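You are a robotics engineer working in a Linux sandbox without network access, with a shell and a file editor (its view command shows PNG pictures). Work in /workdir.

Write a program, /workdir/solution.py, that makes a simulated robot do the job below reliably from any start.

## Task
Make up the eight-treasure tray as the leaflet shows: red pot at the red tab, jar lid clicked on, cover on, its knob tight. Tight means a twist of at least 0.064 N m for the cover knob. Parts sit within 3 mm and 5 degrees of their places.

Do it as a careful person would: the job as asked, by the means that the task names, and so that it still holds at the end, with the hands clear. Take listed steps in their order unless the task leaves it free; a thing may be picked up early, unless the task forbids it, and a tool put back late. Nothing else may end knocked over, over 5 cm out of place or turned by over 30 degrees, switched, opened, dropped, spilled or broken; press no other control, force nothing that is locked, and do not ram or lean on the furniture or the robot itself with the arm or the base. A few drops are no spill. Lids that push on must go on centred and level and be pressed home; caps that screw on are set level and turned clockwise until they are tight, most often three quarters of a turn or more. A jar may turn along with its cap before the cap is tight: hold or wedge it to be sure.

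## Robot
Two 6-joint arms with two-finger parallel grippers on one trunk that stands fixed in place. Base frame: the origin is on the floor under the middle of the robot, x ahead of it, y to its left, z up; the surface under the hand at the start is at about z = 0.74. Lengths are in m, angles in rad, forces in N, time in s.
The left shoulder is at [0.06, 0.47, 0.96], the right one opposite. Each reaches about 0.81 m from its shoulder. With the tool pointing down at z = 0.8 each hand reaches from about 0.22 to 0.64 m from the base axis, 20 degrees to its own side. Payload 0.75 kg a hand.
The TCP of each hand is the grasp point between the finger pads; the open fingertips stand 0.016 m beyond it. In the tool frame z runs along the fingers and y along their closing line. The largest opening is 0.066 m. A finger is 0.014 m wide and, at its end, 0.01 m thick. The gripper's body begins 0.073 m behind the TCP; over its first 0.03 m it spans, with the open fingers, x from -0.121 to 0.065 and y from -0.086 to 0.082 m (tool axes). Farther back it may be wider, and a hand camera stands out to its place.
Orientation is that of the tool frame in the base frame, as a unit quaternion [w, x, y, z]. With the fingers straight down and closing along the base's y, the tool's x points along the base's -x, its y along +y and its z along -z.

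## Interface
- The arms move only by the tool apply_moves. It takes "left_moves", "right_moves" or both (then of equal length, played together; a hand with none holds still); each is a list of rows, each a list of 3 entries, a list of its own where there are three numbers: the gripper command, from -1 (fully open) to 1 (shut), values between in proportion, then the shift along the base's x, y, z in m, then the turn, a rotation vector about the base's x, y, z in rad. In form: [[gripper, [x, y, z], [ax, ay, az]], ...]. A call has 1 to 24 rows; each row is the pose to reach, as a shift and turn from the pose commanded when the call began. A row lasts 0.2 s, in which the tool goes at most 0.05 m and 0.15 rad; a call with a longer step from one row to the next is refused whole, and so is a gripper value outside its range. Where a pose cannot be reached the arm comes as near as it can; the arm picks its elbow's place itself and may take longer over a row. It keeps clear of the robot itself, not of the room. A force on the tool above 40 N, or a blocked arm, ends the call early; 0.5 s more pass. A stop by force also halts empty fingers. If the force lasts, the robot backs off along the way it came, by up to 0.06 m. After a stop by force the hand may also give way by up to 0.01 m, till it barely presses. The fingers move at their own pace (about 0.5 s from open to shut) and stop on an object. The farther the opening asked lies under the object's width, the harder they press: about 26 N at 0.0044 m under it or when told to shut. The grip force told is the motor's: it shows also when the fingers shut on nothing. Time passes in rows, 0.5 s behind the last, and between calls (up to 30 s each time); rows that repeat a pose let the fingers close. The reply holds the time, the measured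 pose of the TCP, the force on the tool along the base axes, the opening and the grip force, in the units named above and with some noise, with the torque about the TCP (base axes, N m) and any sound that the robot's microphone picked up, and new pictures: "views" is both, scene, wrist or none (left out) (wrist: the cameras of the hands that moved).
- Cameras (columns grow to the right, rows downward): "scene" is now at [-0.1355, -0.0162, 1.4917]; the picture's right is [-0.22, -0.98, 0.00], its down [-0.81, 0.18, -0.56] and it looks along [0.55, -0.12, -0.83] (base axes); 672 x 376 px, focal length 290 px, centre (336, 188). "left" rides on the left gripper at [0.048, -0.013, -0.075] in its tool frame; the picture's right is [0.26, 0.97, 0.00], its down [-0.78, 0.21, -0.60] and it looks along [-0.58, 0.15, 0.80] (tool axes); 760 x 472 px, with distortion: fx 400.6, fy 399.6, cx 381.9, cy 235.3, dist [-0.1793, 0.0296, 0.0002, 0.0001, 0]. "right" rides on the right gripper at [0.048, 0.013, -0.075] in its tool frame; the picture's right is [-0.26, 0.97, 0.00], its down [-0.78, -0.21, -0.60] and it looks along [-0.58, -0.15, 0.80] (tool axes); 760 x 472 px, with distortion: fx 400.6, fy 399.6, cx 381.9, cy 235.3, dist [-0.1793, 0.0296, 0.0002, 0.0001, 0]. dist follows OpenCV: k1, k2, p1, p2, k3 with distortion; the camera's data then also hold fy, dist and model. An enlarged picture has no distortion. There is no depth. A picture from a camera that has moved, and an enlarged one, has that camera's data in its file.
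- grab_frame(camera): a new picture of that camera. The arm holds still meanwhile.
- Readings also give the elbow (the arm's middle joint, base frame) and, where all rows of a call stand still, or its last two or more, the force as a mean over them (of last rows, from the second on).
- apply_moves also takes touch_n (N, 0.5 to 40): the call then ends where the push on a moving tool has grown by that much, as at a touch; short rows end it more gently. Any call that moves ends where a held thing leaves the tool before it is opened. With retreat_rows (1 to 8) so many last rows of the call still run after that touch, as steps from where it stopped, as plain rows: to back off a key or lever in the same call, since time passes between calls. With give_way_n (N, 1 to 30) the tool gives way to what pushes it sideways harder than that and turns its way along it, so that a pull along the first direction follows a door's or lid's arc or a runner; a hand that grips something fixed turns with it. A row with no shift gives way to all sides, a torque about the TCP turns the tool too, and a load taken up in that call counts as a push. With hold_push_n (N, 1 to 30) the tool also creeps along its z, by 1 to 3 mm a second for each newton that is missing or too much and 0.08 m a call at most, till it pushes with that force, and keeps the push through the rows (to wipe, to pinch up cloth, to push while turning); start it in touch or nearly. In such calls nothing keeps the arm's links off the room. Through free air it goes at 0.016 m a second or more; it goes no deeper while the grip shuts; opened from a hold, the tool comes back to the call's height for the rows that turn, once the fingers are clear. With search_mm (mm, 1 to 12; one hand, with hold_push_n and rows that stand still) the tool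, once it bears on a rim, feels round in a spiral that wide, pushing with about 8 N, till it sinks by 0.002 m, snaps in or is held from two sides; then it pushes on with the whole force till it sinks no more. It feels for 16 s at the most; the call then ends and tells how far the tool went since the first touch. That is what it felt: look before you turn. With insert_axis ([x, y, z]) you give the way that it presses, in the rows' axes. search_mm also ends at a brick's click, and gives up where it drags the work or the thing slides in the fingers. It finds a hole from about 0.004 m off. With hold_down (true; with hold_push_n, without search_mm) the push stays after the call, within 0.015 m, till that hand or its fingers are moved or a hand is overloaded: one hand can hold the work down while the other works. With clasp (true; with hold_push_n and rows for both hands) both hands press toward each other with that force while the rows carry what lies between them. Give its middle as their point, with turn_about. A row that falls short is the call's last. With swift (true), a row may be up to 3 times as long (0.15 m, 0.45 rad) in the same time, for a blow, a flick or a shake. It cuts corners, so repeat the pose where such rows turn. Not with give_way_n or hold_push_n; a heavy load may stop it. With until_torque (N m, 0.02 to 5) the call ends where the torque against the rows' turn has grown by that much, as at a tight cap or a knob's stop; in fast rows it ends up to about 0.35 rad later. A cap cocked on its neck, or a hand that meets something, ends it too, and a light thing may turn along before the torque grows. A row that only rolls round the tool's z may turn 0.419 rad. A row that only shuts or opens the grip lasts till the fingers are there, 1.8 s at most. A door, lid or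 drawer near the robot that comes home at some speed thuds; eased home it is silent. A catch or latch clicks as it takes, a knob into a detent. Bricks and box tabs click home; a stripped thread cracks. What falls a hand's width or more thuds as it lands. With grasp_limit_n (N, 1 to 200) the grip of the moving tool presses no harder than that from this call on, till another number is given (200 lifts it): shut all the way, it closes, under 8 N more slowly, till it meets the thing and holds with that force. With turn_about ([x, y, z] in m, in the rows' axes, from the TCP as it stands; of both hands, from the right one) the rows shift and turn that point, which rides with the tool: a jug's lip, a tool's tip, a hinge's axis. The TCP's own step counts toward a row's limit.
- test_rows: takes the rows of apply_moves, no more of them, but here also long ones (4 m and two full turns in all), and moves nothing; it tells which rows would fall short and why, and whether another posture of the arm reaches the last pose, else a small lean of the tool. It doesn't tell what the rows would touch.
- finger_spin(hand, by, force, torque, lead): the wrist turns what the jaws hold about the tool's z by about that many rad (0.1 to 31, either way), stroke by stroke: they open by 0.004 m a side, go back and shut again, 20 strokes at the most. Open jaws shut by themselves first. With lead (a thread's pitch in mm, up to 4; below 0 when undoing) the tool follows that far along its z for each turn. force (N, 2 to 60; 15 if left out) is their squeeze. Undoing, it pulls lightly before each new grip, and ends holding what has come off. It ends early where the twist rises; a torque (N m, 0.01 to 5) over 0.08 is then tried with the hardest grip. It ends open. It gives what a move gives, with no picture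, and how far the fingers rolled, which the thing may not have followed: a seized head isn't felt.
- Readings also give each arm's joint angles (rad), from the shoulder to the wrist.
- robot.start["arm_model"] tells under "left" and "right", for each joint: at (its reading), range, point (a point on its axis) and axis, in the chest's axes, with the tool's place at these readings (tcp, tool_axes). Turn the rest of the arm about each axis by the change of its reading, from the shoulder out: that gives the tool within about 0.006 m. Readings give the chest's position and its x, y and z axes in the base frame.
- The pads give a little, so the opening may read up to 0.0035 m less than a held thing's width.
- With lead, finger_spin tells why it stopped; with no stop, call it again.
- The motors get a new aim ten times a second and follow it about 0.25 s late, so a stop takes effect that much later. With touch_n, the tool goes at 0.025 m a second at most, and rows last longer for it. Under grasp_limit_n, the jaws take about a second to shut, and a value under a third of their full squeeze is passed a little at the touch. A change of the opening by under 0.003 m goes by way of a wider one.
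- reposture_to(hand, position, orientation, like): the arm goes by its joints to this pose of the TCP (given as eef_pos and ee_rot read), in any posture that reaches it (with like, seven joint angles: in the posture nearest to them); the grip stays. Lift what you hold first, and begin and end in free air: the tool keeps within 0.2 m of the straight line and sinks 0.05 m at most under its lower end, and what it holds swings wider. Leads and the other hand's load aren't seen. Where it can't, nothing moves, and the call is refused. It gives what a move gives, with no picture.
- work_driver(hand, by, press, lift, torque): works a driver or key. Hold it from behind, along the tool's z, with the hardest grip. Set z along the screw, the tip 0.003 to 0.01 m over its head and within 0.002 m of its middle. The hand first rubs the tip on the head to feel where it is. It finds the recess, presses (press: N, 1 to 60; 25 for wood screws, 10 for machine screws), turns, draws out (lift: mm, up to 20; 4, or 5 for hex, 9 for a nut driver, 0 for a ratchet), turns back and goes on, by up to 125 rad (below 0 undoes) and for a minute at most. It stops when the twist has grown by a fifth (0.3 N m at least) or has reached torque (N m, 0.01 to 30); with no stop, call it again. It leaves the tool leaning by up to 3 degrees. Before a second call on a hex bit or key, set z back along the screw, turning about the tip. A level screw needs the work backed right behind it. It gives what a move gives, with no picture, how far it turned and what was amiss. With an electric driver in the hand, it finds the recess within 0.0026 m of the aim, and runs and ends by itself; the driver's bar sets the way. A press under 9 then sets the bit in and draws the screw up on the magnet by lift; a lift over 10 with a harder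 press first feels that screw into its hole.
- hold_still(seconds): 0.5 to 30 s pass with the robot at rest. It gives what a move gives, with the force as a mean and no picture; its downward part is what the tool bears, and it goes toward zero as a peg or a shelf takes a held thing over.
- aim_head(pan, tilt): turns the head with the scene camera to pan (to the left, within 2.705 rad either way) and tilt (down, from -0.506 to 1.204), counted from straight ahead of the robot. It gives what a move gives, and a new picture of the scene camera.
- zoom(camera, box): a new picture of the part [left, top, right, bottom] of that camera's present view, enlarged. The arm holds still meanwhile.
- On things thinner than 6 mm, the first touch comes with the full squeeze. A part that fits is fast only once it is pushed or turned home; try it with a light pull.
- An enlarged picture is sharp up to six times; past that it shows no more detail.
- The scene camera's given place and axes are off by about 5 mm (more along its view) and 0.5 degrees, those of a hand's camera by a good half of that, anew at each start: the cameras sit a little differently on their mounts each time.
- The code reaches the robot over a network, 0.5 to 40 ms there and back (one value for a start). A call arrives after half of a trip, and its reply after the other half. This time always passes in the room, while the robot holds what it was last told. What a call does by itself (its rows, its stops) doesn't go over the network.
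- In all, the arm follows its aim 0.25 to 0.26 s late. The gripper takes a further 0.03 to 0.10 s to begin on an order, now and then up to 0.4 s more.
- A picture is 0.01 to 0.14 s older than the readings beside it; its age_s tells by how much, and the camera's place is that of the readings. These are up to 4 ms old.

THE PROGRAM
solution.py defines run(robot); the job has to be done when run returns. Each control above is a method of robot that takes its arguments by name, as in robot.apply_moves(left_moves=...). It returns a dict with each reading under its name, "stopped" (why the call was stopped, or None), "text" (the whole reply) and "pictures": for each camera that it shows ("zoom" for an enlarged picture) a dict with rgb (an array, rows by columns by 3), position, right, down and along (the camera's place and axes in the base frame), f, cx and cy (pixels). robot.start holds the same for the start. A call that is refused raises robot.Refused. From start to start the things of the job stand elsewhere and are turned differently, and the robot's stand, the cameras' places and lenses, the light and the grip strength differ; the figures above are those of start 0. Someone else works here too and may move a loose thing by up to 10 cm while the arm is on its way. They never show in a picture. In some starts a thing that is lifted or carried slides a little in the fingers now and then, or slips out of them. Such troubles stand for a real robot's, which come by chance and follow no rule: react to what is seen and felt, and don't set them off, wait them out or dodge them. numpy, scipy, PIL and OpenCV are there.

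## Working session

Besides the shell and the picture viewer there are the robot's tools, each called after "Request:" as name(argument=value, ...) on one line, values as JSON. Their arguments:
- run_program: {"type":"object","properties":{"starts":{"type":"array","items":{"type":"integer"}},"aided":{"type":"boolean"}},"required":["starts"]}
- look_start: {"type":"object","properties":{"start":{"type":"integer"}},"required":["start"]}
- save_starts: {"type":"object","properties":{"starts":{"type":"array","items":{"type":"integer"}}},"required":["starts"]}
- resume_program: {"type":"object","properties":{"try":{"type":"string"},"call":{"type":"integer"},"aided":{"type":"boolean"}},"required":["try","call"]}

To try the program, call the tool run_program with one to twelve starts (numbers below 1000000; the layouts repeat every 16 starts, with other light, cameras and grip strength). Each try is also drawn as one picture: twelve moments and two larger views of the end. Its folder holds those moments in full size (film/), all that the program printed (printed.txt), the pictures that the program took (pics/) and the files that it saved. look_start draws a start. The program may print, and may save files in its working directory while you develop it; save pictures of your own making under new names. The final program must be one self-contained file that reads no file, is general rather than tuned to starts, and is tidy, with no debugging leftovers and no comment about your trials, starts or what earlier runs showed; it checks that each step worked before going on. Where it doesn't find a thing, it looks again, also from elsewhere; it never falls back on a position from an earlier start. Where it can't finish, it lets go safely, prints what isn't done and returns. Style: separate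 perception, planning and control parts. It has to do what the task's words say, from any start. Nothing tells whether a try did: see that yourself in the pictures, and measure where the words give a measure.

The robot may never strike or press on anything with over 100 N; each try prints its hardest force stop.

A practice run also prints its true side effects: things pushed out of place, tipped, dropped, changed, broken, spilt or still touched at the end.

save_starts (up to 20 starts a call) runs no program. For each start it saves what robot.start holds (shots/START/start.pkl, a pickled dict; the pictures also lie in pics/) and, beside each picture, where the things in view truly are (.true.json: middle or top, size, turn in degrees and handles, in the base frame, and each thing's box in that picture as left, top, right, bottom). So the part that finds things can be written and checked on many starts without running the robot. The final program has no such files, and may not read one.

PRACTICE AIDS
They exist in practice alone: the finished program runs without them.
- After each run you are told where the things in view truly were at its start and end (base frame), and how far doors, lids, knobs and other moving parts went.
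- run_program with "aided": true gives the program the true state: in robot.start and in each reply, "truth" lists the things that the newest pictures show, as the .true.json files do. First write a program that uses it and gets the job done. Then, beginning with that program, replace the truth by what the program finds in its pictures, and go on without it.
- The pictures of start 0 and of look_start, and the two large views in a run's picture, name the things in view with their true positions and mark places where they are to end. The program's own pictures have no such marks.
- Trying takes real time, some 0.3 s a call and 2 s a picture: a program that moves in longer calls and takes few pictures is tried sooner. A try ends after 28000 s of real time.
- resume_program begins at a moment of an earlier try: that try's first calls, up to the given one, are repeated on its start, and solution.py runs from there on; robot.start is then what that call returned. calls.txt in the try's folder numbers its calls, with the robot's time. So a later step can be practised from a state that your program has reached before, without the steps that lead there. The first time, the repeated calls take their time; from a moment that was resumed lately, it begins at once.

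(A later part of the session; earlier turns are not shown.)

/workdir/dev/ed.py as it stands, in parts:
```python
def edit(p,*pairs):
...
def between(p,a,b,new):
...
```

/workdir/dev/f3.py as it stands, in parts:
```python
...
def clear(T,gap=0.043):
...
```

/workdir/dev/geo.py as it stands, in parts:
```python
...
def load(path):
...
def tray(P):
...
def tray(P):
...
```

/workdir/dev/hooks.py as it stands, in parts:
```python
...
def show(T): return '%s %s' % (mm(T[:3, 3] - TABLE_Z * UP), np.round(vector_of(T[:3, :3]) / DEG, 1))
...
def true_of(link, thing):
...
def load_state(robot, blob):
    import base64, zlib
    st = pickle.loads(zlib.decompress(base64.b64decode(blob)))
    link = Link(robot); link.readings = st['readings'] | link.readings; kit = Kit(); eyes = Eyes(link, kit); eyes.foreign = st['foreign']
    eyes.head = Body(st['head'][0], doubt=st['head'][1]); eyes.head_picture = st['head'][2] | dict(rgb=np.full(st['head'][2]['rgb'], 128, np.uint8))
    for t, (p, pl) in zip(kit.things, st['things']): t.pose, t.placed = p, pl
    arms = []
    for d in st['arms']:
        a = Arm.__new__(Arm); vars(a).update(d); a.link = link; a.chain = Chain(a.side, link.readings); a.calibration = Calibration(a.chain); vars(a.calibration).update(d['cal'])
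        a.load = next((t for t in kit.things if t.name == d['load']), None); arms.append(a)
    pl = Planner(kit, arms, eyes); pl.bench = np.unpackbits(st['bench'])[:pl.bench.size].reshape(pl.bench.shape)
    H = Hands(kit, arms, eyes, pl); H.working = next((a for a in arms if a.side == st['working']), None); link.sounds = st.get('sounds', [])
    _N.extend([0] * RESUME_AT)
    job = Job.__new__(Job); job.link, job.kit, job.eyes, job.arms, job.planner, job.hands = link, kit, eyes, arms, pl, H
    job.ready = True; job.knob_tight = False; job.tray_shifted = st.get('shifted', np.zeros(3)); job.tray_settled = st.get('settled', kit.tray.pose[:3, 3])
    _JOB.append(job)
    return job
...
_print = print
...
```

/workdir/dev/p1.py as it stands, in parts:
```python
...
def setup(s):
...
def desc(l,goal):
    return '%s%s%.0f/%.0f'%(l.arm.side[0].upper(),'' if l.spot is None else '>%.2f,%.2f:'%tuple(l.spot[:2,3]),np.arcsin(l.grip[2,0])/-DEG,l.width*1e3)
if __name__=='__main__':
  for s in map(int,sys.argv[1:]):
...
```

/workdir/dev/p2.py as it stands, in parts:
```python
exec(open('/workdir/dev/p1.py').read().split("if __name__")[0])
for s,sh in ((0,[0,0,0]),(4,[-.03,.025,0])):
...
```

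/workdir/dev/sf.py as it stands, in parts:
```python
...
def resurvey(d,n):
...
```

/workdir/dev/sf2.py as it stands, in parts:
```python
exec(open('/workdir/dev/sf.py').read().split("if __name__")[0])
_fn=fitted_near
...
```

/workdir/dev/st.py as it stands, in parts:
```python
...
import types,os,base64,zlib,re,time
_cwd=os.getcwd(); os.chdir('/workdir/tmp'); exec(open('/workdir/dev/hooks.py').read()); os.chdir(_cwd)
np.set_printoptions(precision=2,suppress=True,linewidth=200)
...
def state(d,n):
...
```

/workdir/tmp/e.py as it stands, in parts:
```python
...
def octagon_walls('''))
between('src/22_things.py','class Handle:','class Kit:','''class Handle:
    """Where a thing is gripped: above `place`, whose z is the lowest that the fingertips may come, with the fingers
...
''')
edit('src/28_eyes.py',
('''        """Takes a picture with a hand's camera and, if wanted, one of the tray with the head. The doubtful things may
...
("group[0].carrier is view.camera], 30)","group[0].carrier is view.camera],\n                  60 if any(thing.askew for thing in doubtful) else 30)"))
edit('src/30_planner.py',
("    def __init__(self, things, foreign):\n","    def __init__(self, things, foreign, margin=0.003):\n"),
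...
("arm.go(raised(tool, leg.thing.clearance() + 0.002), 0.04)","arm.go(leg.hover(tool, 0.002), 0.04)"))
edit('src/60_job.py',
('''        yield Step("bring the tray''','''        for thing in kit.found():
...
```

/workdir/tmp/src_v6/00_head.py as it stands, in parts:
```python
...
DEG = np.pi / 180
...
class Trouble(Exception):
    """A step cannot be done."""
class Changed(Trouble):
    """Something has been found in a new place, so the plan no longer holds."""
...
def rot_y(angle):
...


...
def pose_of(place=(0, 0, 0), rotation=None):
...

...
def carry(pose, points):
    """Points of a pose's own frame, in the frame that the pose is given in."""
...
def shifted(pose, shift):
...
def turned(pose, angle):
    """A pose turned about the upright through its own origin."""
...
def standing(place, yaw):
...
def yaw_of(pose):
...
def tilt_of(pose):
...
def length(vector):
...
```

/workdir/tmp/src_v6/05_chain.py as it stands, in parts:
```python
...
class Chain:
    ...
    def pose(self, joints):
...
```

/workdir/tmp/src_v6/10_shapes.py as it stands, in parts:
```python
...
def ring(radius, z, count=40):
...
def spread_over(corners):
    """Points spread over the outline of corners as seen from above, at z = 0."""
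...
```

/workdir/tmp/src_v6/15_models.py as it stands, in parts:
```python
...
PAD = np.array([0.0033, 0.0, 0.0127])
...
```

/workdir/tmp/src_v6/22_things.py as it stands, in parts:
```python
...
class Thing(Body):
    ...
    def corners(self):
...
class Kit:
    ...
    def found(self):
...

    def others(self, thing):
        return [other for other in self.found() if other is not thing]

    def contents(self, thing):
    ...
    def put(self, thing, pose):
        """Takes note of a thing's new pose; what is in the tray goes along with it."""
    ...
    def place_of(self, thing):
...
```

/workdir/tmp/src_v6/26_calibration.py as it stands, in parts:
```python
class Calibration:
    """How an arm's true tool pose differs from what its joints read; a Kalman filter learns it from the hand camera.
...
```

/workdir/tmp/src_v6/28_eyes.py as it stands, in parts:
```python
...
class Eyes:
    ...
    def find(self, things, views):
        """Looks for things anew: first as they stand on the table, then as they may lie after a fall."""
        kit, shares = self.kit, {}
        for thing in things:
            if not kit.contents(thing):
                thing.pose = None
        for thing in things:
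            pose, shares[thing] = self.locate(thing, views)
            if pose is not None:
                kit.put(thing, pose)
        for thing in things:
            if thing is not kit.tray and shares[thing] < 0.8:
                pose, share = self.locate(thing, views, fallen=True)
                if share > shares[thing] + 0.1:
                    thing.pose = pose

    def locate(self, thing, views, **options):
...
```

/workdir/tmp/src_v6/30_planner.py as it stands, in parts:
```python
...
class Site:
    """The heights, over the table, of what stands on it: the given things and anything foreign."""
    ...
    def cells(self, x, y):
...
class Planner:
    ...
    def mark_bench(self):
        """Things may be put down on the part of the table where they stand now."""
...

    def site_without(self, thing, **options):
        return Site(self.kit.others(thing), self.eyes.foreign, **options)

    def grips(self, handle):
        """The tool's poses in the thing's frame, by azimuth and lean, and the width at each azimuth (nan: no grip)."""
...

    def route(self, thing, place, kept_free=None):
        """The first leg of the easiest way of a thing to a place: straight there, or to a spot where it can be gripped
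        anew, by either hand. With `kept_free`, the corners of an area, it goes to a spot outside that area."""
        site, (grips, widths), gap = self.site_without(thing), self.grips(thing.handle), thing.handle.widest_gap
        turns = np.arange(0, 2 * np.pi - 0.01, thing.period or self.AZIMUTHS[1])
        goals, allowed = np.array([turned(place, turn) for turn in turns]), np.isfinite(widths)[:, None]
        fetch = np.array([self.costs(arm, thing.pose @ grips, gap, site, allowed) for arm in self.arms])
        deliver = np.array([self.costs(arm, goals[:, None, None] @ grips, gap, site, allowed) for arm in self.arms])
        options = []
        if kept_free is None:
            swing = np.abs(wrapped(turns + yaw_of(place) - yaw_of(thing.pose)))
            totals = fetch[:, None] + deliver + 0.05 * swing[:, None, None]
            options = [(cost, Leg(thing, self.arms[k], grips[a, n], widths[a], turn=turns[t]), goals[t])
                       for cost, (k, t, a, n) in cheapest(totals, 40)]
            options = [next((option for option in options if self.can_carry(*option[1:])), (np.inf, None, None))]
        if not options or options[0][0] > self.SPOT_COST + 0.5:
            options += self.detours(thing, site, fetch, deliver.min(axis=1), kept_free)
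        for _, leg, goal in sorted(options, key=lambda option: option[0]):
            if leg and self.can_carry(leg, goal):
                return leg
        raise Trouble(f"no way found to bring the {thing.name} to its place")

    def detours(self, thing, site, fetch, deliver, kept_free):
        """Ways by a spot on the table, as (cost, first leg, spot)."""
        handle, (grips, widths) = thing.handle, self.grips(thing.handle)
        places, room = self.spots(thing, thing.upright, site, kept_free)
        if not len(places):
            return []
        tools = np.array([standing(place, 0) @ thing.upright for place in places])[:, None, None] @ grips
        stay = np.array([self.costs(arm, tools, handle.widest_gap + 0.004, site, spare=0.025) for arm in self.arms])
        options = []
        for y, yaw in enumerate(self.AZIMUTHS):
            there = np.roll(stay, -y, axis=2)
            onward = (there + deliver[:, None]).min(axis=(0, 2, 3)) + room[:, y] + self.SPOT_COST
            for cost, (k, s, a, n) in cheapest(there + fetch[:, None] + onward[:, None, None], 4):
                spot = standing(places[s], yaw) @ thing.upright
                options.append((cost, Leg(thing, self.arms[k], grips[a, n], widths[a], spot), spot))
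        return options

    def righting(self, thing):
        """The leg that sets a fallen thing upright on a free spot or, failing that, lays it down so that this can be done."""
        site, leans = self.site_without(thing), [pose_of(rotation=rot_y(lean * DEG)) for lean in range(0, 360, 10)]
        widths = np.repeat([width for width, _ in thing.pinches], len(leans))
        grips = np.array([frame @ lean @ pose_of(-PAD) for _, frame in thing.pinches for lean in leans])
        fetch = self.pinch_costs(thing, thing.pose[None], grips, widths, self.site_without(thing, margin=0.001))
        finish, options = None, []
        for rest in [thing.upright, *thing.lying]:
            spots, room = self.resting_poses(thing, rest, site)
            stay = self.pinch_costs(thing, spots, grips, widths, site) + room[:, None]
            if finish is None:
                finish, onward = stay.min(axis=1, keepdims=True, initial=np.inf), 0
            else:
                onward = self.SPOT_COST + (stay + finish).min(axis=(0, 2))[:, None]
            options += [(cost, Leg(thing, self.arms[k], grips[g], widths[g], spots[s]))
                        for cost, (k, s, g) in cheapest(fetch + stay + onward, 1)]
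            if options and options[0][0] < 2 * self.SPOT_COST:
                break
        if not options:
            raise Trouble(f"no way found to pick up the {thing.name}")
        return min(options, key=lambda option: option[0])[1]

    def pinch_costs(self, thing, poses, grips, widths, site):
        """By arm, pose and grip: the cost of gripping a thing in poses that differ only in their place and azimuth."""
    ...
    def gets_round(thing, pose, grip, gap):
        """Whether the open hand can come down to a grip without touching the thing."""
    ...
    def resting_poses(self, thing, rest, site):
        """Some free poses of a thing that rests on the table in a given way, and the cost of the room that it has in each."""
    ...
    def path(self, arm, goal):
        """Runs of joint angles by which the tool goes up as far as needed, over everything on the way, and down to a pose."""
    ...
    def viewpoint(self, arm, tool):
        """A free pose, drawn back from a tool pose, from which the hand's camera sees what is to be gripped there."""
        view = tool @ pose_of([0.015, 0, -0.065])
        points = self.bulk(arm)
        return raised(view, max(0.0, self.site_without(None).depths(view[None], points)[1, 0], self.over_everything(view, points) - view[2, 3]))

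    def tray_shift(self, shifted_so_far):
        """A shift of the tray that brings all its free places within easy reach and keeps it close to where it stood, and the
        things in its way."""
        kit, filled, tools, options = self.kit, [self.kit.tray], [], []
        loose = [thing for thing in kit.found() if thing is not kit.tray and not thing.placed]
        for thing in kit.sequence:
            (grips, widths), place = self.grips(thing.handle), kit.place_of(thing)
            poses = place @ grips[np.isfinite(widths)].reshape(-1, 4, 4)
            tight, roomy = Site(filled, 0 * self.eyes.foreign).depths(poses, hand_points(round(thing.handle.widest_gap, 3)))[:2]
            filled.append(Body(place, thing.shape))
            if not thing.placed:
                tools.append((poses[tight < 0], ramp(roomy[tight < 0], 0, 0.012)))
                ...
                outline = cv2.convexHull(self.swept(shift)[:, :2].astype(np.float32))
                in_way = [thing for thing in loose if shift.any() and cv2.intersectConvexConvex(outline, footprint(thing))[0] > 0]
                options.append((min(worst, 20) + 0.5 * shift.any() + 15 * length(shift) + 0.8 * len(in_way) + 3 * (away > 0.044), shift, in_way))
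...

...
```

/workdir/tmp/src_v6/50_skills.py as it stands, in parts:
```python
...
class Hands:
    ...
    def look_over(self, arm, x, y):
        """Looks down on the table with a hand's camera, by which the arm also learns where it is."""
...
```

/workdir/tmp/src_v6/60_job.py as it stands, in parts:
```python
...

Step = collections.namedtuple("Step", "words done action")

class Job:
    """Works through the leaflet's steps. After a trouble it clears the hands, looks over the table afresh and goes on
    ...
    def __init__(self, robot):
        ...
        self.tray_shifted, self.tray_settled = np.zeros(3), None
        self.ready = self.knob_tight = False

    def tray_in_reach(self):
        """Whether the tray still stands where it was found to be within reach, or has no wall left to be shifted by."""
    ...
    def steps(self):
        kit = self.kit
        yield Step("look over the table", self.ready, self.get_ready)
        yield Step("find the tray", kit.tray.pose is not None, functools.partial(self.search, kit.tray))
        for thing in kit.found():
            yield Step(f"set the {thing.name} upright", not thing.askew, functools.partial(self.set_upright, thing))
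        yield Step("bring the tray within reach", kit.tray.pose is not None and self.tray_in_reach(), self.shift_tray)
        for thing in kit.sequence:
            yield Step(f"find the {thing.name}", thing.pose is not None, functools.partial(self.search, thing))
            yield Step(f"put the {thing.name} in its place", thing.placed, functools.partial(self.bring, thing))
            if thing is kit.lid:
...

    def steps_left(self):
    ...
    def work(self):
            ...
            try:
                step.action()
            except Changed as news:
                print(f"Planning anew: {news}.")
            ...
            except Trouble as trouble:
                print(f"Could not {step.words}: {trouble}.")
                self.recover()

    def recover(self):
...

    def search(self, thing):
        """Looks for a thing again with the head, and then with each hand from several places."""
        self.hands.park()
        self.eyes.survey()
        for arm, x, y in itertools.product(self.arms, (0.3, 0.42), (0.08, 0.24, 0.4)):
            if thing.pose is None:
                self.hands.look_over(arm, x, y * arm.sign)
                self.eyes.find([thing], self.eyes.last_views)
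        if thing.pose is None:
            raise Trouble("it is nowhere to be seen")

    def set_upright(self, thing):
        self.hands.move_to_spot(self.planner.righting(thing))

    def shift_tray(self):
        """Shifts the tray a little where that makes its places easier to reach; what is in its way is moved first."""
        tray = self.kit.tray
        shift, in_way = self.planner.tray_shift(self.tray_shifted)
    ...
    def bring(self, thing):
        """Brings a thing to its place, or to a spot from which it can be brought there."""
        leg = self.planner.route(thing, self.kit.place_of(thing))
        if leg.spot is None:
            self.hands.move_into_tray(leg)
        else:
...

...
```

```bash
cd /workdir; export OMP_NUM_THREADS=1 OPENBLAS_NUM_THREADS=1; python3 - <<'E'
import sys; sys.path.insert(0,'dev'); from ed import *
edit('src/30_planner.py',
('''    def route(self, thing, place, kept_free=None):
        """The first leg of the easiest way of a thing to a place: straight there, or to a spot where it can be gripped
        anew, by either hand. With `kept_free`, the corners of an area, it goes to a spot outside that area."""
        site, (grips, widths), gap = self.site_without(thing), self.grips(thing.handle), thing.handle.widest_gap
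''','''    def next_leg(self, thing):
        """The next leg of a thing's way to its place or, where the table is too crowded for any way, one that makes room."""
        kit = self.kit
        with contextlib.suppress(Trouble):
            return self.route(thing, kit.place_of(thing))
        for other in sorted(set(kit.loose()) - {thing}, key=lambda other: abs(other.pose[1, 3])):
            with contextlib.suppress(Trouble):
                spot = self.route(thing, kit.place_of(thing), despite=other).spot
                needed = min([pose[:3, 3] for pose in (thing.pose, spot) if pose is not None],
                             key=lambda place: length(place - other.pose[:3, 3]))
                return self.route(other, kit.place_of(other), kept_free=ring(0.07, 0) + needed)
        raise Trouble(f"no way found to bring the {thing.name} to its place")

    def route(self, thing, place, kept_free=None, despite=None):
        """The first leg of the easiest way of a thing to a place: straight there, or to a spot where it can be gripped
        anew, by either hand. With `kept_free`, the corners of an area, it goes to a spot outside that area. The thing
        given as `despite` is taken to be out of the way."""
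        site, (grips, widths), gap = self.site_without(thing, despite), self.grips(thing.handle), thing.handle.widest_gap
'''),
('''    def site_without(self, thing, **options):
        return Site(self.kit.others(thing), self.eyes.foreign, **options)''','''    def site_without(self, *things, **options):
        return Site(self.kit.others(*things), self.eyes.foreign, **options)'''),
('''            onward = (there + deliver[:, None]).min(axis=(0, 2, 3)) + room[:, y] + self.SPOT_COST
''','''            onward = (there + deliver[:, None]).min(axis=(0, 2, 3), initial=np.inf if kept_free is None else 4 * self.SPOT_COST)
            onward += room[:, y] + self.SPOT_COST
'''),
('''        raise Trouble(f"no way found to bring the {thing.name} to its place")

    def detours''','''        raise Trouble(f"no way found for the {thing.name}")

    def detours'''),
('''        loose = [thing for thing in kit.found() if thing is not kit.tray and not thing.placed]
''',''),
("for thing in loose if shift.any()","for thing in kit.loose() if shift.any()"),
("self.site_without(None).depths","self.site_without().depths"))
edit('src/22_things.py',
('''    def others(self, thing):
        return [other for other in self.found() if other is not thing]
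''','''    def others(self, *things):
        return [other for other in self.found() if other not in things]

    def loose(self):
        return [thing for thing in self.others(self.tray) if not thing.placed]
'''))
edit('src/60_job.py',("leg = self.planner.route(thing, self.kit.place_of(thing))\n","leg = self.planner.next_leg(thing)\n"),
('"""Brings a thing to its place, or to a spot from which it can be brought there."""','"""Brings a thing to its place, or one step nearer to it."""'))
E
cat > dev/a1.py <<'E'
exec(open('/workdir/dev/st.py').read())
job=state('027_start68',70); kit,pl=job.kit,job.planner
kit.jar.pose=kit.place_of(kit.jar); kit.jar.placed=True
for t in kit.sequence[1:]:
  while not t.placed:
    t0=time.time(); l=pl.next_leg(t); _print(t.name,'|',l.thing.name,desc(l),'%.1fs'%(time.time()-t0))
    l.thing.pose=l.spot if l.spot is not None else turned(kit.place_of(t),l.turn); l.thing.placed=l.spot is None
E
python3 dev/a1.py
cat > dev/sim.py <<'E'
"""ideal execution of the whole job, to find dead ends of the planner: sim.py seed0 seed1"""
exec(open('/workdir/dev/p1.py').read().split("if __name__")[0])
class Fake:
    working=None
    def __init__(s,job,rng,log): s.j,s.rng,s.log=job,rng,log; s.n=0; s.when=rng.integers(0,14)
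    def meddle(s,leg):
        s.n+=1
        if s.n-1!=s.when or leg.thing is s.j.kit.tray: return
        kit,pl,t=s.j.kit,s.j.planner,leg.thing; site=pl.site_without(t)
        for _ in range(200):
            a=s.rng.uniform(0,6.3); P=turned(shifted(t.pose,s.rng.uniform(.03,.1)*np.array([np.cos(a),np.sin(a),0])),s.rng.normal()*.3)
            pts=spread_over(carry(P,t.shape.hull.corners)); c=site.cells(pts[:,0],pts[:,1])
            if (site.roomy[c]<0).all() and (pl.bench[c]>0).all() and not site.taken[c].any(): t.pose=P; raise Changed(f'{t.name} moved to {P[:2,3].round(3)}')
    def move_to_spot(s,leg):
        s.meddle(leg); s.log.append(leg.thing.name[:3]+':'+desc(leg,0)); leg.thing.pose=turned(shifted(leg.spot,[*s.rng.normal(size=2)*.001,0]),s.rng.normal()*.03)
    def move_into_tray(s,leg):
        s.meddle(leg); s.log.append(leg.thing.name[:3]+':'+desc(leg,0)); leg.thing.pose=turned(s.j.kit.place_of(leg.thing),leg.turn); leg.thing.placed=True
    def drag_tray(s,leg): s.log.append('drag %s'%(leg.spot-leg.thing.pose)[:2,3].round(3)); s.j.kit.put(leg.thing,shifted(leg.spot,[*s.rng.normal(size=2)*.0015,0]))
    def press_lid(s,leg): s.j.link.sounds.append('snap')
    def screw_on(s,leg,swing): s.log.append('screw %s %.0f'%(desc(leg,0),swing/DEG))
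    def park(s): pass
    def get_clear(s): pass
for seed in range(int(sys.argv[1]),int(sys.argv[2])):
    rng=np.random.default_rng(seed); s=seed%16; kit,arms,pl=setup(s); t0=time.time(); log=[]
    E=rng.normal(size=2)*[.009,.006]
    for t in kit.things: t.pose=shifted(t.pose,[*E,0])
    pl.eyes.foreign=cv2.warpAffine(pl.eyes.foreign,np.array([[1,0,E[1]/.004],[0,1,E[0]/.004]]),pl.eyes.foreign.shape[::-1],flags=cv2.INTER_NEAREST); pl.bench[:]=0; pl.mark_bench()
    for a in arms: a.calibration.state[:12]=rng.normal(size=12)*Calibration.SPREAD[:12]*.7; a.calibration.state[6:8]+=E*.5
    job=Job.__new__(Job); job.link=types.SimpleNamespace(sounds=[]); job.kit,job.arms,job.planner=kit,arms,pl; job.eyes=pl.eyes; pl.eyes.survey=lambda:None
    job.hands=Fake(job,rng,log); job.tray_shifted,job.tray_settled=np.zeros(3),None; job.ready=True; job.knob_tight=False; job.MOST_TRIES=5
    print=lambda *a,**k: log.append('['+' '.join(map(str,a))+']')
    job.work(); del print
    print('FAIL' if job.steps_left() else 'ok',seed,'L%d'%s,(E*1e3).round(),'legs',job.hands.n,' '.join(log),'%.0fs'%(time.time()-t0),flush=True)
E
(python3 dev/sim.py 0 48 > tmp/sim0.txt 2>&1 &); (python3 dev/sim.py 48 96 > tmp/sim1.txt 2>&1 &); sleep 120; cut -c1-420 tmp/sim0.txt tmp/sim1.txt
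```

```text
jar lid | blue pot L >[521.5 448.    0. ] [0. 0. 0.] lean -0 w 12 0.6s
jar lid | jar lid R >[430.  28.   0.] [  0.   0. -45.] lean 10 w 57 0.2s
jar lid | jar lid L lean 20 w 57 0.1s
red pot | red pot R >[437.2 -26.1   0. ] [ 0.  0. 15.] lean -0 w 12 0.2s
red pot | red pot L lean 10 w 24 0.0s
teal pot | teal pot R lean 30 w 12 0.0s
orange pot | orange pot L >[420.1  23.2   0. ] [  0.   0. 105.] lean -0 w 12 0.3s
orange pot | orange pot L lean 50 w 24 0.3s
purple pot | purple pot L lean 40 w 12 0.0s
yellow pot | yellow pot R >[ 484.1 -104.8    0. ] [  0.   0. 105.] lean 35 w 12 0.4s
yellow pot | yellow pot L lean 45 w 12 0.4s
blue pot | blue pot L lean 25 w 24 0.0s
pink pot | pink pot R >[424.7 -33.3   0. ] [  -0.   -0. -135.] lean -0 w 24 0.4s
pink pot | pink pot L lean 10 w 24 0.0s
green pot | green pot L lean -0 w 24 0.0s
cover | cover L lean 20 w 4 0.0s
cover knob | cover knob R lean 50 w 29 1.1s
ok 0 L0 [ 1. -1.] legs 16 see:R-20/56 jar:R20/57 red:R5/24 tea:R-0/24 ora:L>0.32,-0.11:20/24 ora:R5/24 pur:L>0.37,0.09:-0/24 pur:R20/24 yel:R>0.49,-0.36:-0/24 yel:R45/12 blu:R35/12 pin:R>0.32,0.03:-0/12 pin:L-15/24 gre:L5/12 cov:L30/4 cov:R20/29 screw R25/29 90 7s
ok 1 L1 [3. 5.] legs 15 drag [-0.01 -0.02] see:R10/56 jar:R-15/57 red:R-0/24 tea:R-0/24 ora:L>0.31,-0.11:20/12 ora:R-0/24 pur:L>0.34,0.09:-0/24 pur:R15/24 yel:R>0.49,-0.27:-0/12 yel:R35/12 blu:R30/12 pin:R35/12 gre:L10/12 cov:L30/4 cov:R25/29 screw R20/29 90 5s
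ok 2 L2 [ 2. -3.] legs 15 see:R-20/56 jar:R-20/57 red:R5/24 tea:R-0/24 ora:L>0.34,-0.12:20/24 ora:R5/24 pur:L>0.37,0.09:-0/24 pur:R20/24 yel:R45/12 blu:R35/12 pin:R>0.31,-0.09:-0/24 pin:L20/24 gre:L10/12 cov:L30/4 cov:R20/29 screw R25/29 90 7s
ok 3 L3 [ 18. -15.] legs 16 see:R-20/56 jar:R20/57 red:R5/24 tea:R-0/24 ora:L>0.34,-0.11:25/24 ora:R5/24 pur:L>0.37,0.09:-0/24 pur:R20/24 yel:R>0.49,-0.31:5/24 yel:R45/12 blu:R40/12 pin:R>0.34,-0.12:-5/24 pin:L25/24 gre:L15/12 cov:L35/4 cov:R20/29 screw R25/29 75 7s
ok 4 L4 [-6. -1.] legs 19 blu:L>0.39,0.03:-0/12 drag [-0.04  0.01] see:R>0.43,-0.11:-0/56 see:L35/56 jar:R>0.40,-0.11:5/57 jar:L30/57 red:R>0.44,-0.05:-0/12 red:L20/24 tea:R30/12 ora:L>0.42,0.41:-0/24 ora:L45/24 pur:L40/12 yel:R>0.48,-0.08:30/12 yel:L45/12 blu:L25/24 pin:R>0.40,-0.03:-0/24 pin:L15/24 gre:L-0/24 cov:L20/4 cov:R50/29 screw L30/29 75 10s
ok 5 L5 [-7. -8.] legs 15 drag [-0.01 -0.02] see:R10/56 jar:R10/57 red:R-0/24 tea:R-5/24 ora:L>0.31,-0.13:25/12 ora:R-0/24 pur:L>0.31,0.09:-0/24 pur:R15/24 yel:R>0.57,-0.23:20/24 yel:R35/12 blu:R30/12 pin:R35/12 gre:L10/12 cov:L35/4 cov:R10/29 screw R15/29 90 7s
ok 6 L6 [ 9. 11.] legs 13 drag [-0.02  0.04] see:R35/56 jar:R35/57 red:L10/24 tea:R15/12 ora:L35/24 pur:L30/12 yel:R>0.42,-0.08:15/12 yel:L30/12 blu:L10/24 pin:L40/12 gre:L-5/24 cov:L10/4 cov:R35/29 screw L15/29 90 6s
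FAIL 7 L7 [0. 2.] legs 0 [Could not set the cover knob upright: no way found to pick up the cover knob.] [Could not set the cover knob upright: no way found to pick up the cover knob.] [Could not set the cover knob upright: no way found to pick up the cover knob.] [Could not set the cover knob upright: no way found to pick up the cover knob.] [Could not set the cover knob upright: no way found to pick up the cover kn
ok 8 L8 [-16.  -8.] legs 15 see:R15/56 jar:R15/57 red:R5/24 tea:R-0/24 ora:L>0.32,-0.11:20/24 ora:R5/24 pur:L>0.34,0.09:-0/24 pur:R20/24 yel:R40/12 blu:R35/12 pin:R>0.32,0.03:-0/12 pin:L-15/24 gre:L5/12 cov:L25/4 cov:R15/29 screw R25/29 90 6s
ok 9 L9 [-7.  1.] legs 14 drag [-0.03  0.03] see:R40/56 jar:R45/57 red:L20/24 tea:R15/12 ora:L40/24 pur:L35/12 yel:R>0.45,-0.11:20/24 yel:L40/12 blu:L20/24 pin:R>0.34,-0.04:-0/24 pin:L5/24 gre:L-0/24 cov:L15/4 cov:R40/29 screw L25/29 75 5s
ok 10 L10 [-10.  -4.] legs 13 see:R40/56 jar:R40/57 red:L-0/24 tea:R20/12 ora:L30/24 pur:L30/12 yel:R>0.40,-0.11:10/24 yel:L30/12 blu:L10/24 pin:L30/12 gre:L-5/24 cov:L10/4 cov:R40/29 screw L15/29 90 4s
ok 48 L0 [-3.  8.] legs 14 drag [-0.04 -0.02] see:R10/56 jar:R10/57 red:R-0/24 tea:R-0/24 ora:L>0.32,-0.12:-20/12 ora:R-0/24 pur:L>0.31,0.08:-0/12 pur:R15/24 yel:R30/24 blu:R30/12 pin:R30/12 gre:L-0/24 cov:L25/4 cov:R10/29 screw R15/29 90 6s
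ok 49 L1 [5. 8.] legs 14 drag [-0.02 -0.02] see:R10/56 jar:R-10/57 red:R-0/24 tea:R-0/24 ora:L>0.32,-0.10:15/12 ora:R-0/24 pur:L>0.34,0.09:-0/24 pur:R15/24 yel:R35/24 blu:R30/12 pin:R35/12 gre:L5/12 cov:L25/4 cov:R25/29 screw R15/29 90 5s
ok 50 L2 [ 4. -3.] legs 14 drag [-0.01 -0.04] see:R10/56 jar:R-10/57 red:R-0/24 tea:R-0/24 ora:L>0.34,-0.14:30/24 ora:R-0/24 pur:L>0.34,0.09:-0/24 pur:R15/24 yel:R35/12 blu:R30/12 pin:R35/12 gre:L15/12 cov:L35/4 cov:R10/29 screw R20/29 90 4s
ok 51 L3 [-5. -4.] legs 16 see:R-20/56 jar:R-20/57 red:R5/24 tea:R-0/24 ora:L>0.34,-0.11:20/12 ora:R5/24 pur:L>0.34,0.09:-0/24 pur:R20/24 yel:R>0.44,-0.25:5/24 yel:R45/12 blu:R40/12 pin:R>0.32,0.03:-0/12 pin:L-15/24 gre:L-0/24 cov:L25/4 cov:R20/29 screw R30/29 90 7s
ok 52 L4 [-7.  1.] legs 19 blu:L>0.49,0.45:-0/12 drag [-0.04  0.01] see:R>0.43,-0.11:-0/56 see:L35/56 jar:R>0.41,0.04:10/57 jar:L20/57 red:R>0.41,0.00:5/12 red:L10/24 tea:R30/12 ora:L>0.40,0.03:-0/24 ora:L45/24 pur:L40/12 yel:R>0.42,-0.11:30/12 yel:L45/12 blu:L25/24 pin:R>0.40,-0.01:5/12 pin:L10/24 gre:L-5/24 cov:L20/4 cov:R50/29 screw L30/29 75 9s
ok 53 L5 [ 1. -5.] legs 16 see:R15/56 jar:R15/57 red:R5/24 tea:R-0/24 ora:L>0.34,-0.11:20/12 ora:R5/24 pur:L>0.31,0.09:-0/24 pur:R20/24 yel:R>0.60,-0.29:20/24 yel:R40/12 blu:R35/12 pin:R>0.32,0.03:-0/12 pin:L-15/24 gre:L10/12 cov:L25/4 cov:R20/29 screw R25/29 90 9s
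ok 54 L6 [-9. -1.] legs 13 drag [-0.02  0.02] see:R30/56 jar:R30/57 red:L10/24 tea:R20/12 ora:L40/24 pur:L30/12 yel:R>0.34,-0.09:10/12 yel:L35/24 blu:L10/24 pin:L40/12 gre:L-5/24 cov:L10/4 cov:R30/29 screw L15/29 90 6s
FAIL 55 L7 [  8. -18.] legs 0 [Could not set the cover knob upright: no way found to pick up the cover knob.] [Could not set the cover knob upright: no way found to pick up the cover knob.] [Could not set the cover knob upright: no way found to pick up the cover knob.] [Could not set the cover knob upright: no way found to pick up the cover knob.] [Could not set the cover knob upright: no way found to pick up the cov
ok 56 L8 [-8.  2.] legs 14 see:R15/56 jar:R-15/57 red:R5/24 tea:R-0/24 ora:L>0.32,-0.11:-20/24 ora:R5/24 pur:L>0.37,0.09:-0/24 pur:R20/24 yel:R40/12 blu:R35/12 pin:R40/12 gre:L10/12 cov:L30/4 cov:R15/29 screw R25/29 90 5s
ok 57 L9 [3. 3.] legs 14 drag [-0.03  0.03] see:R40/56 jar:R40/57 red:L20/24 tea:R15/12 ora:L45/24 pur:L40/12 yel:R>0.40,-0.08:25/24 yel:L40/12 blu:L20/24 pin:R>0.37,-0.03:-0/24 pin:L10/24 gre:L-0/24 cov:L20/4 cov:R40/29 screw L25/29 75 5s
ok 58 L10 [-5.  1.] legs 13 see:R40/56 jar:R40/57 red:L-0/24 tea:R15/12 ora:L35/24 pur:L30/12 yel:R>0.43,-0.08:10/24 yel:L30/12 blu:L10/24 pin:L30/12 gre:L-5/24 cov:L10/4 cov:R35/29 screw L15/29 90 4s
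ok 59 L11 [-9. 10.] legs 13 see:R-0/56 jar:R5/57 red:R-0/24 tea:R-0/24 ora:L>0.40,0.03:-5/24 ora:R10/24 pur:R5/24 yel:R30/24 blu:R20/12 pin:R15/24 gre:R20/24 cov:L45/4 cov:R5/29 screw R5/29 135 4s
```

```bash
cd /workdir; export OMP_NUM_THREADS=1 OPENBLAS_NUM_THREADS=1; cat > dev/a2.py <<'E'
exec(open('/workdir/dev/sf.py').read().split("if __name__")[0])
for a in sys.argv[1:]:
    d,n=a.split(':'); j=resurvey(d,n); kit,pl=j.kit,j.planner; th=kit.cover
    _print(show(th.pose), true_of(j.link,th), show(kit.tray.pose))
    leans = [pose_of(rotation=rot_y(lean * DEG)) for lean in range(0, 360, 10)]
    widths = np.repeat([width for width, _ in th.pinches], len(leans))
    grips = np.array([frame @ lean @ pose_of(-PAD) for _, frame in th.pinches for lean in leans])
    site=pl.site_without(th)
    _print('gets round',sum(pl.gets_round(th,th.pose,g,0.02) for g in grips))
    f=pl.pinch_costs(th,th.pose[None],grips,widths,pl.site_without(th,margin=0.001)); _print('fetch',np.isfinite(f).sum(),f.min())
    spots,room=pl.resting_poses(th,th.upright,site); _print('spots',len(spots))
    s=pl.pinch_costs(th,spots,grips,widths,site); _print('stay',np.isfinite(s).sum(), np.isfinite(s+f).sum())
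    try: _print(desc(pl.route(th,kit.place_of(th))))
    except Trouble as e: _print(e)
E
python3 dev/a2.py 027_start88:757 027_start91:697; grep -c ^ok tmp/sim?.txt; grep -h FAIL tmp/sim?.txt | cut -c1-200; grep -n "PAD\|def hand_points" -A0 src/15_models.py; sed -n 60,95p src/15_models.py
```

```text
[528.5  27.5  32.9] [-13.   10.2  31.8] {'name': 'tray cover', 'centre': [0.533, 0.03, 0.8], 'size': [0.233, 0.233, 0.054], 'yaw': -57.0, 'tilt': 16, 'foot_top_z': [0.729, 0.872]} [511.7 -20.3   0. ] [   0.     0.  -179.7]
gets round 24
fetch 0 inf
spots 344
stay 7680 0
L lean 30 w 4
[520.  -93.8  31.5] [-14.2   4.3  -4.9] {'name': 'tray cover', 'centre': [0.523, -0.086, 0.798], 'size': [0.233, 0.233, 0.054], 'yaw': -49.0, 'tilt': 15, 'foot_top_z': [0.731, 0.865]} [ 512.7 -126.7    0. ] [   0.     0.  -179.8]
gets round 24
fetch 0 inf
spots 416
stay 9200 0
R lean 25 w 4
tmp/sim0.txt:22
tmp/sim1.txt:22
FAIL 7 L7 [0. 2.] legs 0 [Could not set the cover knob upright: no way found to pick up the cover knob.] [Could not set the cover knob upright: no way found to pick up the cover knob.] [Could not set 
FAIL 55 L7 [  8. -18.] legs 0 [Could not set the cover knob upright: no way found to pick up the cover knob.] [Could not set the cover knob upright: no way found to pick up the cover knob.] [Could not
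FAIL 71 L7 [0. 3.] legs 0 [Could not set the cover knob upright: no way found to pick up the cover knob.] [Could not set the cover knob upright: no way found to pick up the cover knob.] [Could not set
70:PAD = np.array([0.0033, 0.0, 0.0127])
--
88:def hand_points(gap):


def knob_shape():
    return Shape([Solid(turned_body([(0.0142, 0.0103), (0.0147, 0.0108), (0.0147, 0.025), (0.0142, 0.0255)], 24), "red", None, 0.0015),
                  Solid(turned_body([(0.0106, 0), (0.0106, 0.0103)], 24), "gold", None, 0.0015)])


# The gripper, in the tool frame. A finger's sections are its spans along x and y, at a z.

WIDEST_GAP = 0.066
PAD = np.array([0.0033, 0.0, 0.0127])
FINGER_SECTIONS = (((-0.0017, 0.0083), (0.0, 0.0017), 0.0167), ((-0.0152, 0.016), (0.0037, 0.0185), -0.022),
                   ((-0.019, 0.0215), (0.004, 0.026), -0.04), ((-0.021, 0.028), (0.005, 0.029), -0.051),
                   ((-0.02, 0.025), (0.007, 0.03), -0.068))
HAND_BLOCKS = (((-0.024, 0.024), (-0.086, 0.086), (-0.098, -0.073)), ((0.03, 0.065), (-0.027, 0.027), (-0.095, -0.073)),
               ((-0.121, -0.03), (-0.025, 0.025), (-0.125, -0.085)), ((-0.03, 0.03), (-0.035, 0.035), (-0.22, -0.11)))
HAND_SOLIDS = [Solid(box(*block)) for block in HAND_BLOCKS]


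@functools.lru_cache(None)
def finger_shape(gap):
    """Both fingers at an opening; only their ends are looked for in pictures."""
    sections = [box(xs, ys, (z,)) + [0, gap / 2, 0] for xs, ys, z in FINGER_SECTIONS]
    return Shape(Solid(np.vstack(sections[k:k + 2]) * [1, side, 1], None if k else "black", lambda a, b: max(a[2], b[2]) > 0, 0.001)
                 for k in range(len(sections) - 1) for side in (1, -1))


@functools.lru_cache(None)
def hand_points(gap):
    """Points spread over the fingers, at an opening, and over the body of the hand."""
    sections = [box(xs, ys, (z,)) + [0, gap / 2, 0] for xs, ys, z in FINGER_SECTIONS]
    finger = np.vstack([np.linspace(a, b, 1 + int(abs(a - b)[0, 2] / 0.012), endpoint=False).reshape(-1, 3)
                        for a, b in zip(sections, sections[1:])])
    blocks = [box(*(np.linspace(low, high, 2 + int((high - low) / step)) for (low, high), step in zip(block, (0.025, 0.025, 0.06))))
              for block in HAND_BLOCKS]
    return np.vstack([finger, finger * [1, -1, 1], *blocks])
```

```bash
cd /workdir; export OMP_NUM_THREADS=1 OPENBLAS_NUM_THREADS=1; cp -r src tmp/src_v6b; python3 - <<'E'
import sys; sys.path.insert(0,'dev'); from ed import *
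edit('src/30_planner.py',
('''        if not options:
            raise Trouble(f"no way found to pick up the {thing.name}")
        return min(options, key=lambda option: option[0])[1]
''','''        if options:
            return min(options, key=lambda option: option[0])[1]
        if tilt_of(thing.pose) > 35 * DEG:
            raise Trouble(f"no way found to pick up the {thing.name}")
        return self.route(thing, self.kit.place_of(thing), kept_free=self.kit.tray.corners())
'''))
edit('src/28_eyes.py',
('''        """Looks for things anew: first as they stand on the table, then as they may lie after a fall."""
        kit, shares = self.kit, {}
''','''        """Looks for things anew: first as they stand on the table, then, once work has begun, as they may lie after a fall.
        Gives how well each shows."""
        kit, shares, begun = self.kit, {}, bool(self.kit.found())
'''),
('''            if thing is not kit.tray and shares[thing] < 0.8:
                pose, share = self.locate(thing, views, fallen=True)
                if share > shares[thing] + 0.1:
                    thing.pose = pose
''','''            if begun and thing is not kit.tray and shares[thing] < 0.8:
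                pose, share = self.locate(thing, views, fallen=True)
                if share > shares[thing] + 0.1:
                    thing.pose, shares[thing] = pose, share
        return shares
'''))
edit('src/60_job.py',
('''Step = collections.namedtuple("Step", "words done action")''','''Step = collections.namedtuple("Step", "words done action things", defaults=[()])'''),
('''        self.ready = self.knob_tight = False
''','''        self.ready = self.knob_tight = False
        self.failures = collections.Counter()  # by thing, since the last step that worked
'''),
('''functools.partial(self.search, kit.tray))
        for thing in kit.found():
            yield Step(f"set the {thing.name} upright", not thing.askew, functools.partial(self.set_upright, thing))
''','''self.search, [kit.tray])
        for thing in kit.loose():
            yield Step(f"make sure of the {thing.name}", self.failures[thing] < 2, self.search, [thing])
            yield Step(f"set the {thing.name} upright", not thing.askew, self.set_upright, [thing])
'''),
("functools.partial(self.search, thing))","self.search, [thing])"),
("functools.partial(self.bring, thing))","self.bring, [thing])"),
('''                step.action()
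''','''                step.action(*step.things)
                self.failures.clear()
'''),
('''                print(f"Could not {step.words}: {trouble}.")
''','''                print(f"Could not {step.words}: {trouble}.")
                self.failures.update(step.things)
'''))
between('src/60_job.py','    def search(self, thing):','    def set_upright','''    def search(self, thing):
        """Looks for a thing with the hands, from one place after another, until it shows well; keeps what suits best."""
        last_seen = np.array([0.5, 0]) if thing.pose is None else thing.pose[:2, 3]
        places = [(arm, x, y * arm.sign) for arm in self.arms for x in (0.28, 0.42) for y in (0.06, 0.22, 0.38)]
        best, best_share = None, 0.0
        for arm, x, y in sorted(places, key=lambda place: length(last_seen - place[1:] - [0.15, 0])):
            self.hands.look_over(arm, x, y)
            share = self.eyes.find([thing], self.eyes.last_views)[thing]
            if thing.pose is not None and share > best_share:
                best, best_share = thing.pose, share
            thing.pose = best
            if best_share > 0.8:
                break
        if thing.pose is None:
            raise Trouble("it is nowhere to be seen")

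''')
edit('dev/hooks.py',("job.ready = True; job.knob_tight = False;","job.ready = True; job.failures = collections.Counter(); job.knob_tight = False;"))
edit('dev/sim.py',("job.ready=True;","job.ready=True; job.failures=collections.Counter();"),("    E=rng.normal","    for t in kit.things: t.pose=standing(t.pose[:3,3],yaw_of(t.pose)) if t.askew else t.pose\n    E=rng.normal"))
E
python3 dev/sf.py 027_start88:757 027_start91:697; grep -c ^ok tmp/sim?.txt; grep -h FAIL tmp/sim?.txt | cut -c1-120; cat dev/xd.py; python3 - <<'E'
import pickle,numpy as np
p=pickle.load(open('/workdir/tmp/survey7.pkl','rb')); print(p[0][-1].round(3))
import json
print([t for t in json.load(open('/workdir/shots/7/pics/000_scene.true.json'))['things'] if 'knob' in t['name']])
E
```

```text
027_start88:757 cover err [ 0.3  0.6 -1.7] tilt 16 true ([0.533, 0.03, 0.8], 16) 29s
     left w 4 tool z [ 0.13 -0.37 -0.92] -> [ 0.26 -0.   -0.97] [486. 252.   0.] [ 0.  0. 60.] 1s
027_start91:697 cover err [-0.4  0.7 -0.9] tilt 15 true ([0.523, -0.086, 0.798], 15) 34s
     right w 4 tool z [ 0.16  0.11 -0.98] -> [-0.21  0.37 -0.91] [ 430. -392.    0.] [ 0.  0. 60.] 2s
tmp/sim0.txt:37
tmp/sim1.txt:37
FAIL 7 L7 [0. 2.] legs 0 [Could not set the cover knob upright: no way found to pick up the cover knob.] [Could not set 
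FAIL 23 L7 [5. 1.] legs 0 [Could not set the cover knob upright: no way found to pick up the cover knob.] [Could not set
FAIL 55 L7 [  8. -18.] legs 0 [Could not set the cover knob upright: no way found to pick up the cover knob.] [Could not
FAIL 71 L7 [0. 3.] legs 0 [Could not set the cover knob upright: no way found to pick up the cover knob.] [Could not set

# ---- drop campaign (development only) ----
_RNG = [None]; _DROPPED = set(); _ARMED = [None]
SPARED = {'seed jar', 'tray', 'jar lid'}
_travel = Hands.travel
def travel(self, arm, pose):
    if _RNG[0] is None: _RNG[0] = np.random.default_rng(int(abs(self.kit.tray.pose[0, 3]) * 1e7) if self.kit.tray.pose is not None else 1) if arm.load else None
    if arm.load and arm.load.name not in _DROPPED | SPARED and length((pose - arm.tool)[:2, 3]) > 0.08: _ARMED[0] = arm
    try: _travel(self, arm, pose)
    finally: _ARMED[0] = None
Hands.travel = travel
_call2 = Link.call
def call(self, control, **a):
    arm = _ARMED[0]
    if arm and control == 'apply_moves':
        key = arm.side + '_moves'; rows = a[key]
        if length(rows[-1][1][:2]) > 0.05 and len(rows) > 5:
            k = int(_RNG[0].integers(1, len(rows) - 1)); _DROPPED.add(arm.load.name); _ARMED[0] = None
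            g = float(np.clip(1 - 2 * (arm.gap + 0.012) / WIDEST_GAP, -1, 1))
            a[key] = rows[:k] + [[g, *r[1:]] for r in rows[k:k + 3]]; a[key] += [[g, *a[key][-1][1:]]] * (len(a[key]) < 24)
            _call2(self, control, **a)
            r = _call2(self, control, views='none', **{key: [[1.0, [0, 0, 0], [0, 0, 0]]] * 2})
            say('DROP', arm.load.name, 'row', k, 'of', len(rows), 'at', show(arm.tool @ arm.hold), self.sounds[-2:])
            return dict(r, stopped='dropped on purpose')
    return _call2(self, control, **a)
Link.call = call
_sv2 = Eyes.survey
def survey(self):
    shots = []; cu = self.close_up
    before = dict(poses=[t.pose for t in self.kit.things], placed=[t.placed for t in self.kit.things], head=(self.head.pose, self.head.doubt, {k: (v if k != 'rgb' else v.shape) for k, v in self.head_picture.items()}))
    _PICS.clear(); _sv2(self)
    enc = lambda p: {k: (v if k != 'rgb' else cv2.imencode('.png', v)[1]) for k, v in p.items()}
    truth = {t['name']: t for p in _PICS for t in p[1] or []}
    pickle.dump(dict(before, zooms=[enc(p[0]['zoom']) for p in _PICS], truth=list(truth.values()), after=[t.pose for t in self.kit.things]), open('survey%d.pkl' % (len(_N) - 1), 'wb'))
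Eyes.survey = survey
[[ 0.919 -0.053 -0.39   0.412]
 [-0.098  0.93  -0.355 -0.278]
 [ 0.382  0.365  0.849  0.765]
 [ 0.     0.     0.     1.   ]]
[{'name': 'cover knob', 'centre': [0.666, -0.411, 0.753], 'size': [0.03, 0.03, 0.026], 'yaw': -140.0, 'tilt': 0, 'foot_top_z': [0.74, 0.766], 'box': [420, 126, 427, 134]}]
```

```bash
cd /workdir; export OMP_NUM_THREADS=1 OPENBLAS_NUM_THREADS=1; ls runs | grep -E "start(7|23|39|55|71|87|103)$"; python3 - <<'E'
import json,glob,cv2,numpy as np
for t in json.load(open('/workdir/shots/7/pics/000_scene.true.json'))['things']:
    if t['centre'][1]<-0.3: print(t)
ims=[]
for d in sorted(glob.glob('runs/*_start7')+glob.glob('runs/*_start55')+glob.glob('runs/*_start103')):
    fs=sorted(glob.glob(d+'/pics/*_zoom.png'))[:4]
    if len(fs)==4: ims.append(cv2.imread(fs[3])); print(d,ims[-1].shape)
ims=[cv2.resize(i,(640,int(640*i.shape[0]/i.shape[1]))) for i in ims[-4:]]
h=max(i.shape[0] for i in ims); ims=[np.pad(i,((0,h-i.shape[0]),(0,0),(0,0))) for i in ims]
while len(ims)<4: ims.append(ims[0]*0)
cv2.imwrite('tmp/a.png',np.vstack([np.hstack(ims[:2]),np.hstack(ims[2:])]))
E
```

```text
008_start7
020_start103
023_start55
024_start55
{'name': 'cover knob', 'centre': [0.666, -0.411, 0.753], 'size': [0.03, 0.03, 0.026], 'yaw': -140.0, 'tilt': 0, 'foot_top_z': [0.74, 0.766], 'box': [420, 126, 427, 134]}
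runs/024_start55 (376, 672, 3)
```

View /workdir/tmp/a.png

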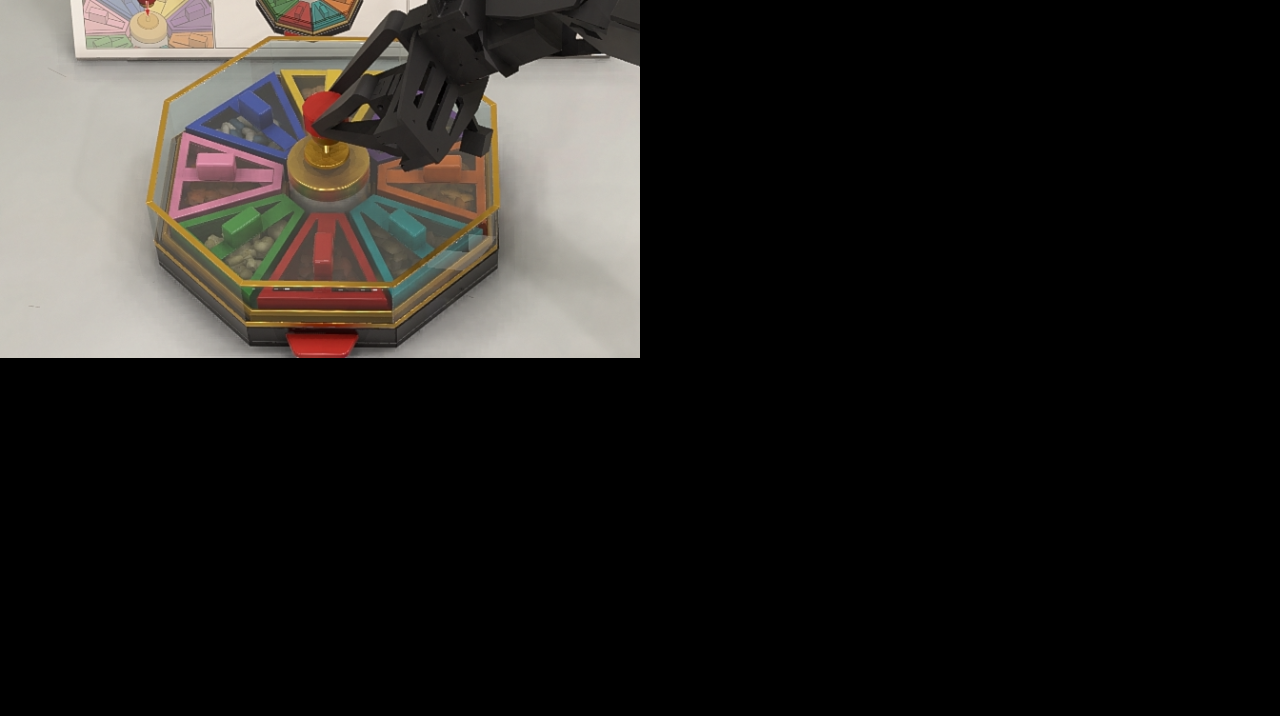

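```bash
cd /workdir; ls runs/023_start55 | head -5; ls runs/023_start55/pics 2>/dev/null | head; ls tmp | grep -i survey | head -20; head -5 runs/023_start55/dev.txt | cut -c1-250; grep -h -m3 -E "PRINT" runs/020_start103/dev.txt runs/023_start55/dev.txt | cut -c1-200; python3 - <<'E'
import cv2
im=cv2.imread('/workdir/shots/7/pics/000_scene.png'); cv2.imwrite('/workdir/tmp/a.png',cv2.resize(im[70:230,300:560],None,fx=4,fy=4,interpolation=cv2.INTER_CUBIC))
E
```

```text
calls.txt
dev.txt
film.png
look001.jpg
look001.pkl
survey0.pkl
survey1.pkl
survey10.pkl
survey11.pkl
survey12.pkl
survey13.pkl
survey14.pkl
survey15.pkl
survey2.pkl
survey3.pkl
survey4.pkl
survey5.pkl
survey6.pkl
survey7.pkl
survey8.pkl
survey9.pkl
[9] survey 14.7s
  look001 t=25 left corr [-8.4 -1.1  0.7] [-3.   1.4  1.4] sd [0.4 0.5 0.4] tra:219/227 red:80/94 tea:56/58 ora:167/167 pur:131/146 blu:85/92 gre:111/130 cov:445/455  1.7s
  look002 t=34 right corr [-6.7 -1.2  0.5] [0.5 0.8 2.6] sd [0.5 0.7 0.5] tra:95/131 red:61/67 tea:215/217 yel:223/224 blu:95/98 pin:163/163 jar:99/119 lid:37/37 kno:43/44  1.5s
[14] take 
[14] reach cover left lean -0 [526. 320.   0.] [  0.   0. -15.]
PRINT 43 Planning anew: the tray has been moved.
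PRINT 471 Could not put the cover knob in its place: the cover knob is not where it should be.
PRINT 484 Could not put the cover knob in its place: the cover knob is not where it should be.
PRINT 497 Could not put the cover knob in its place: the cover knob is not where it should be.
```

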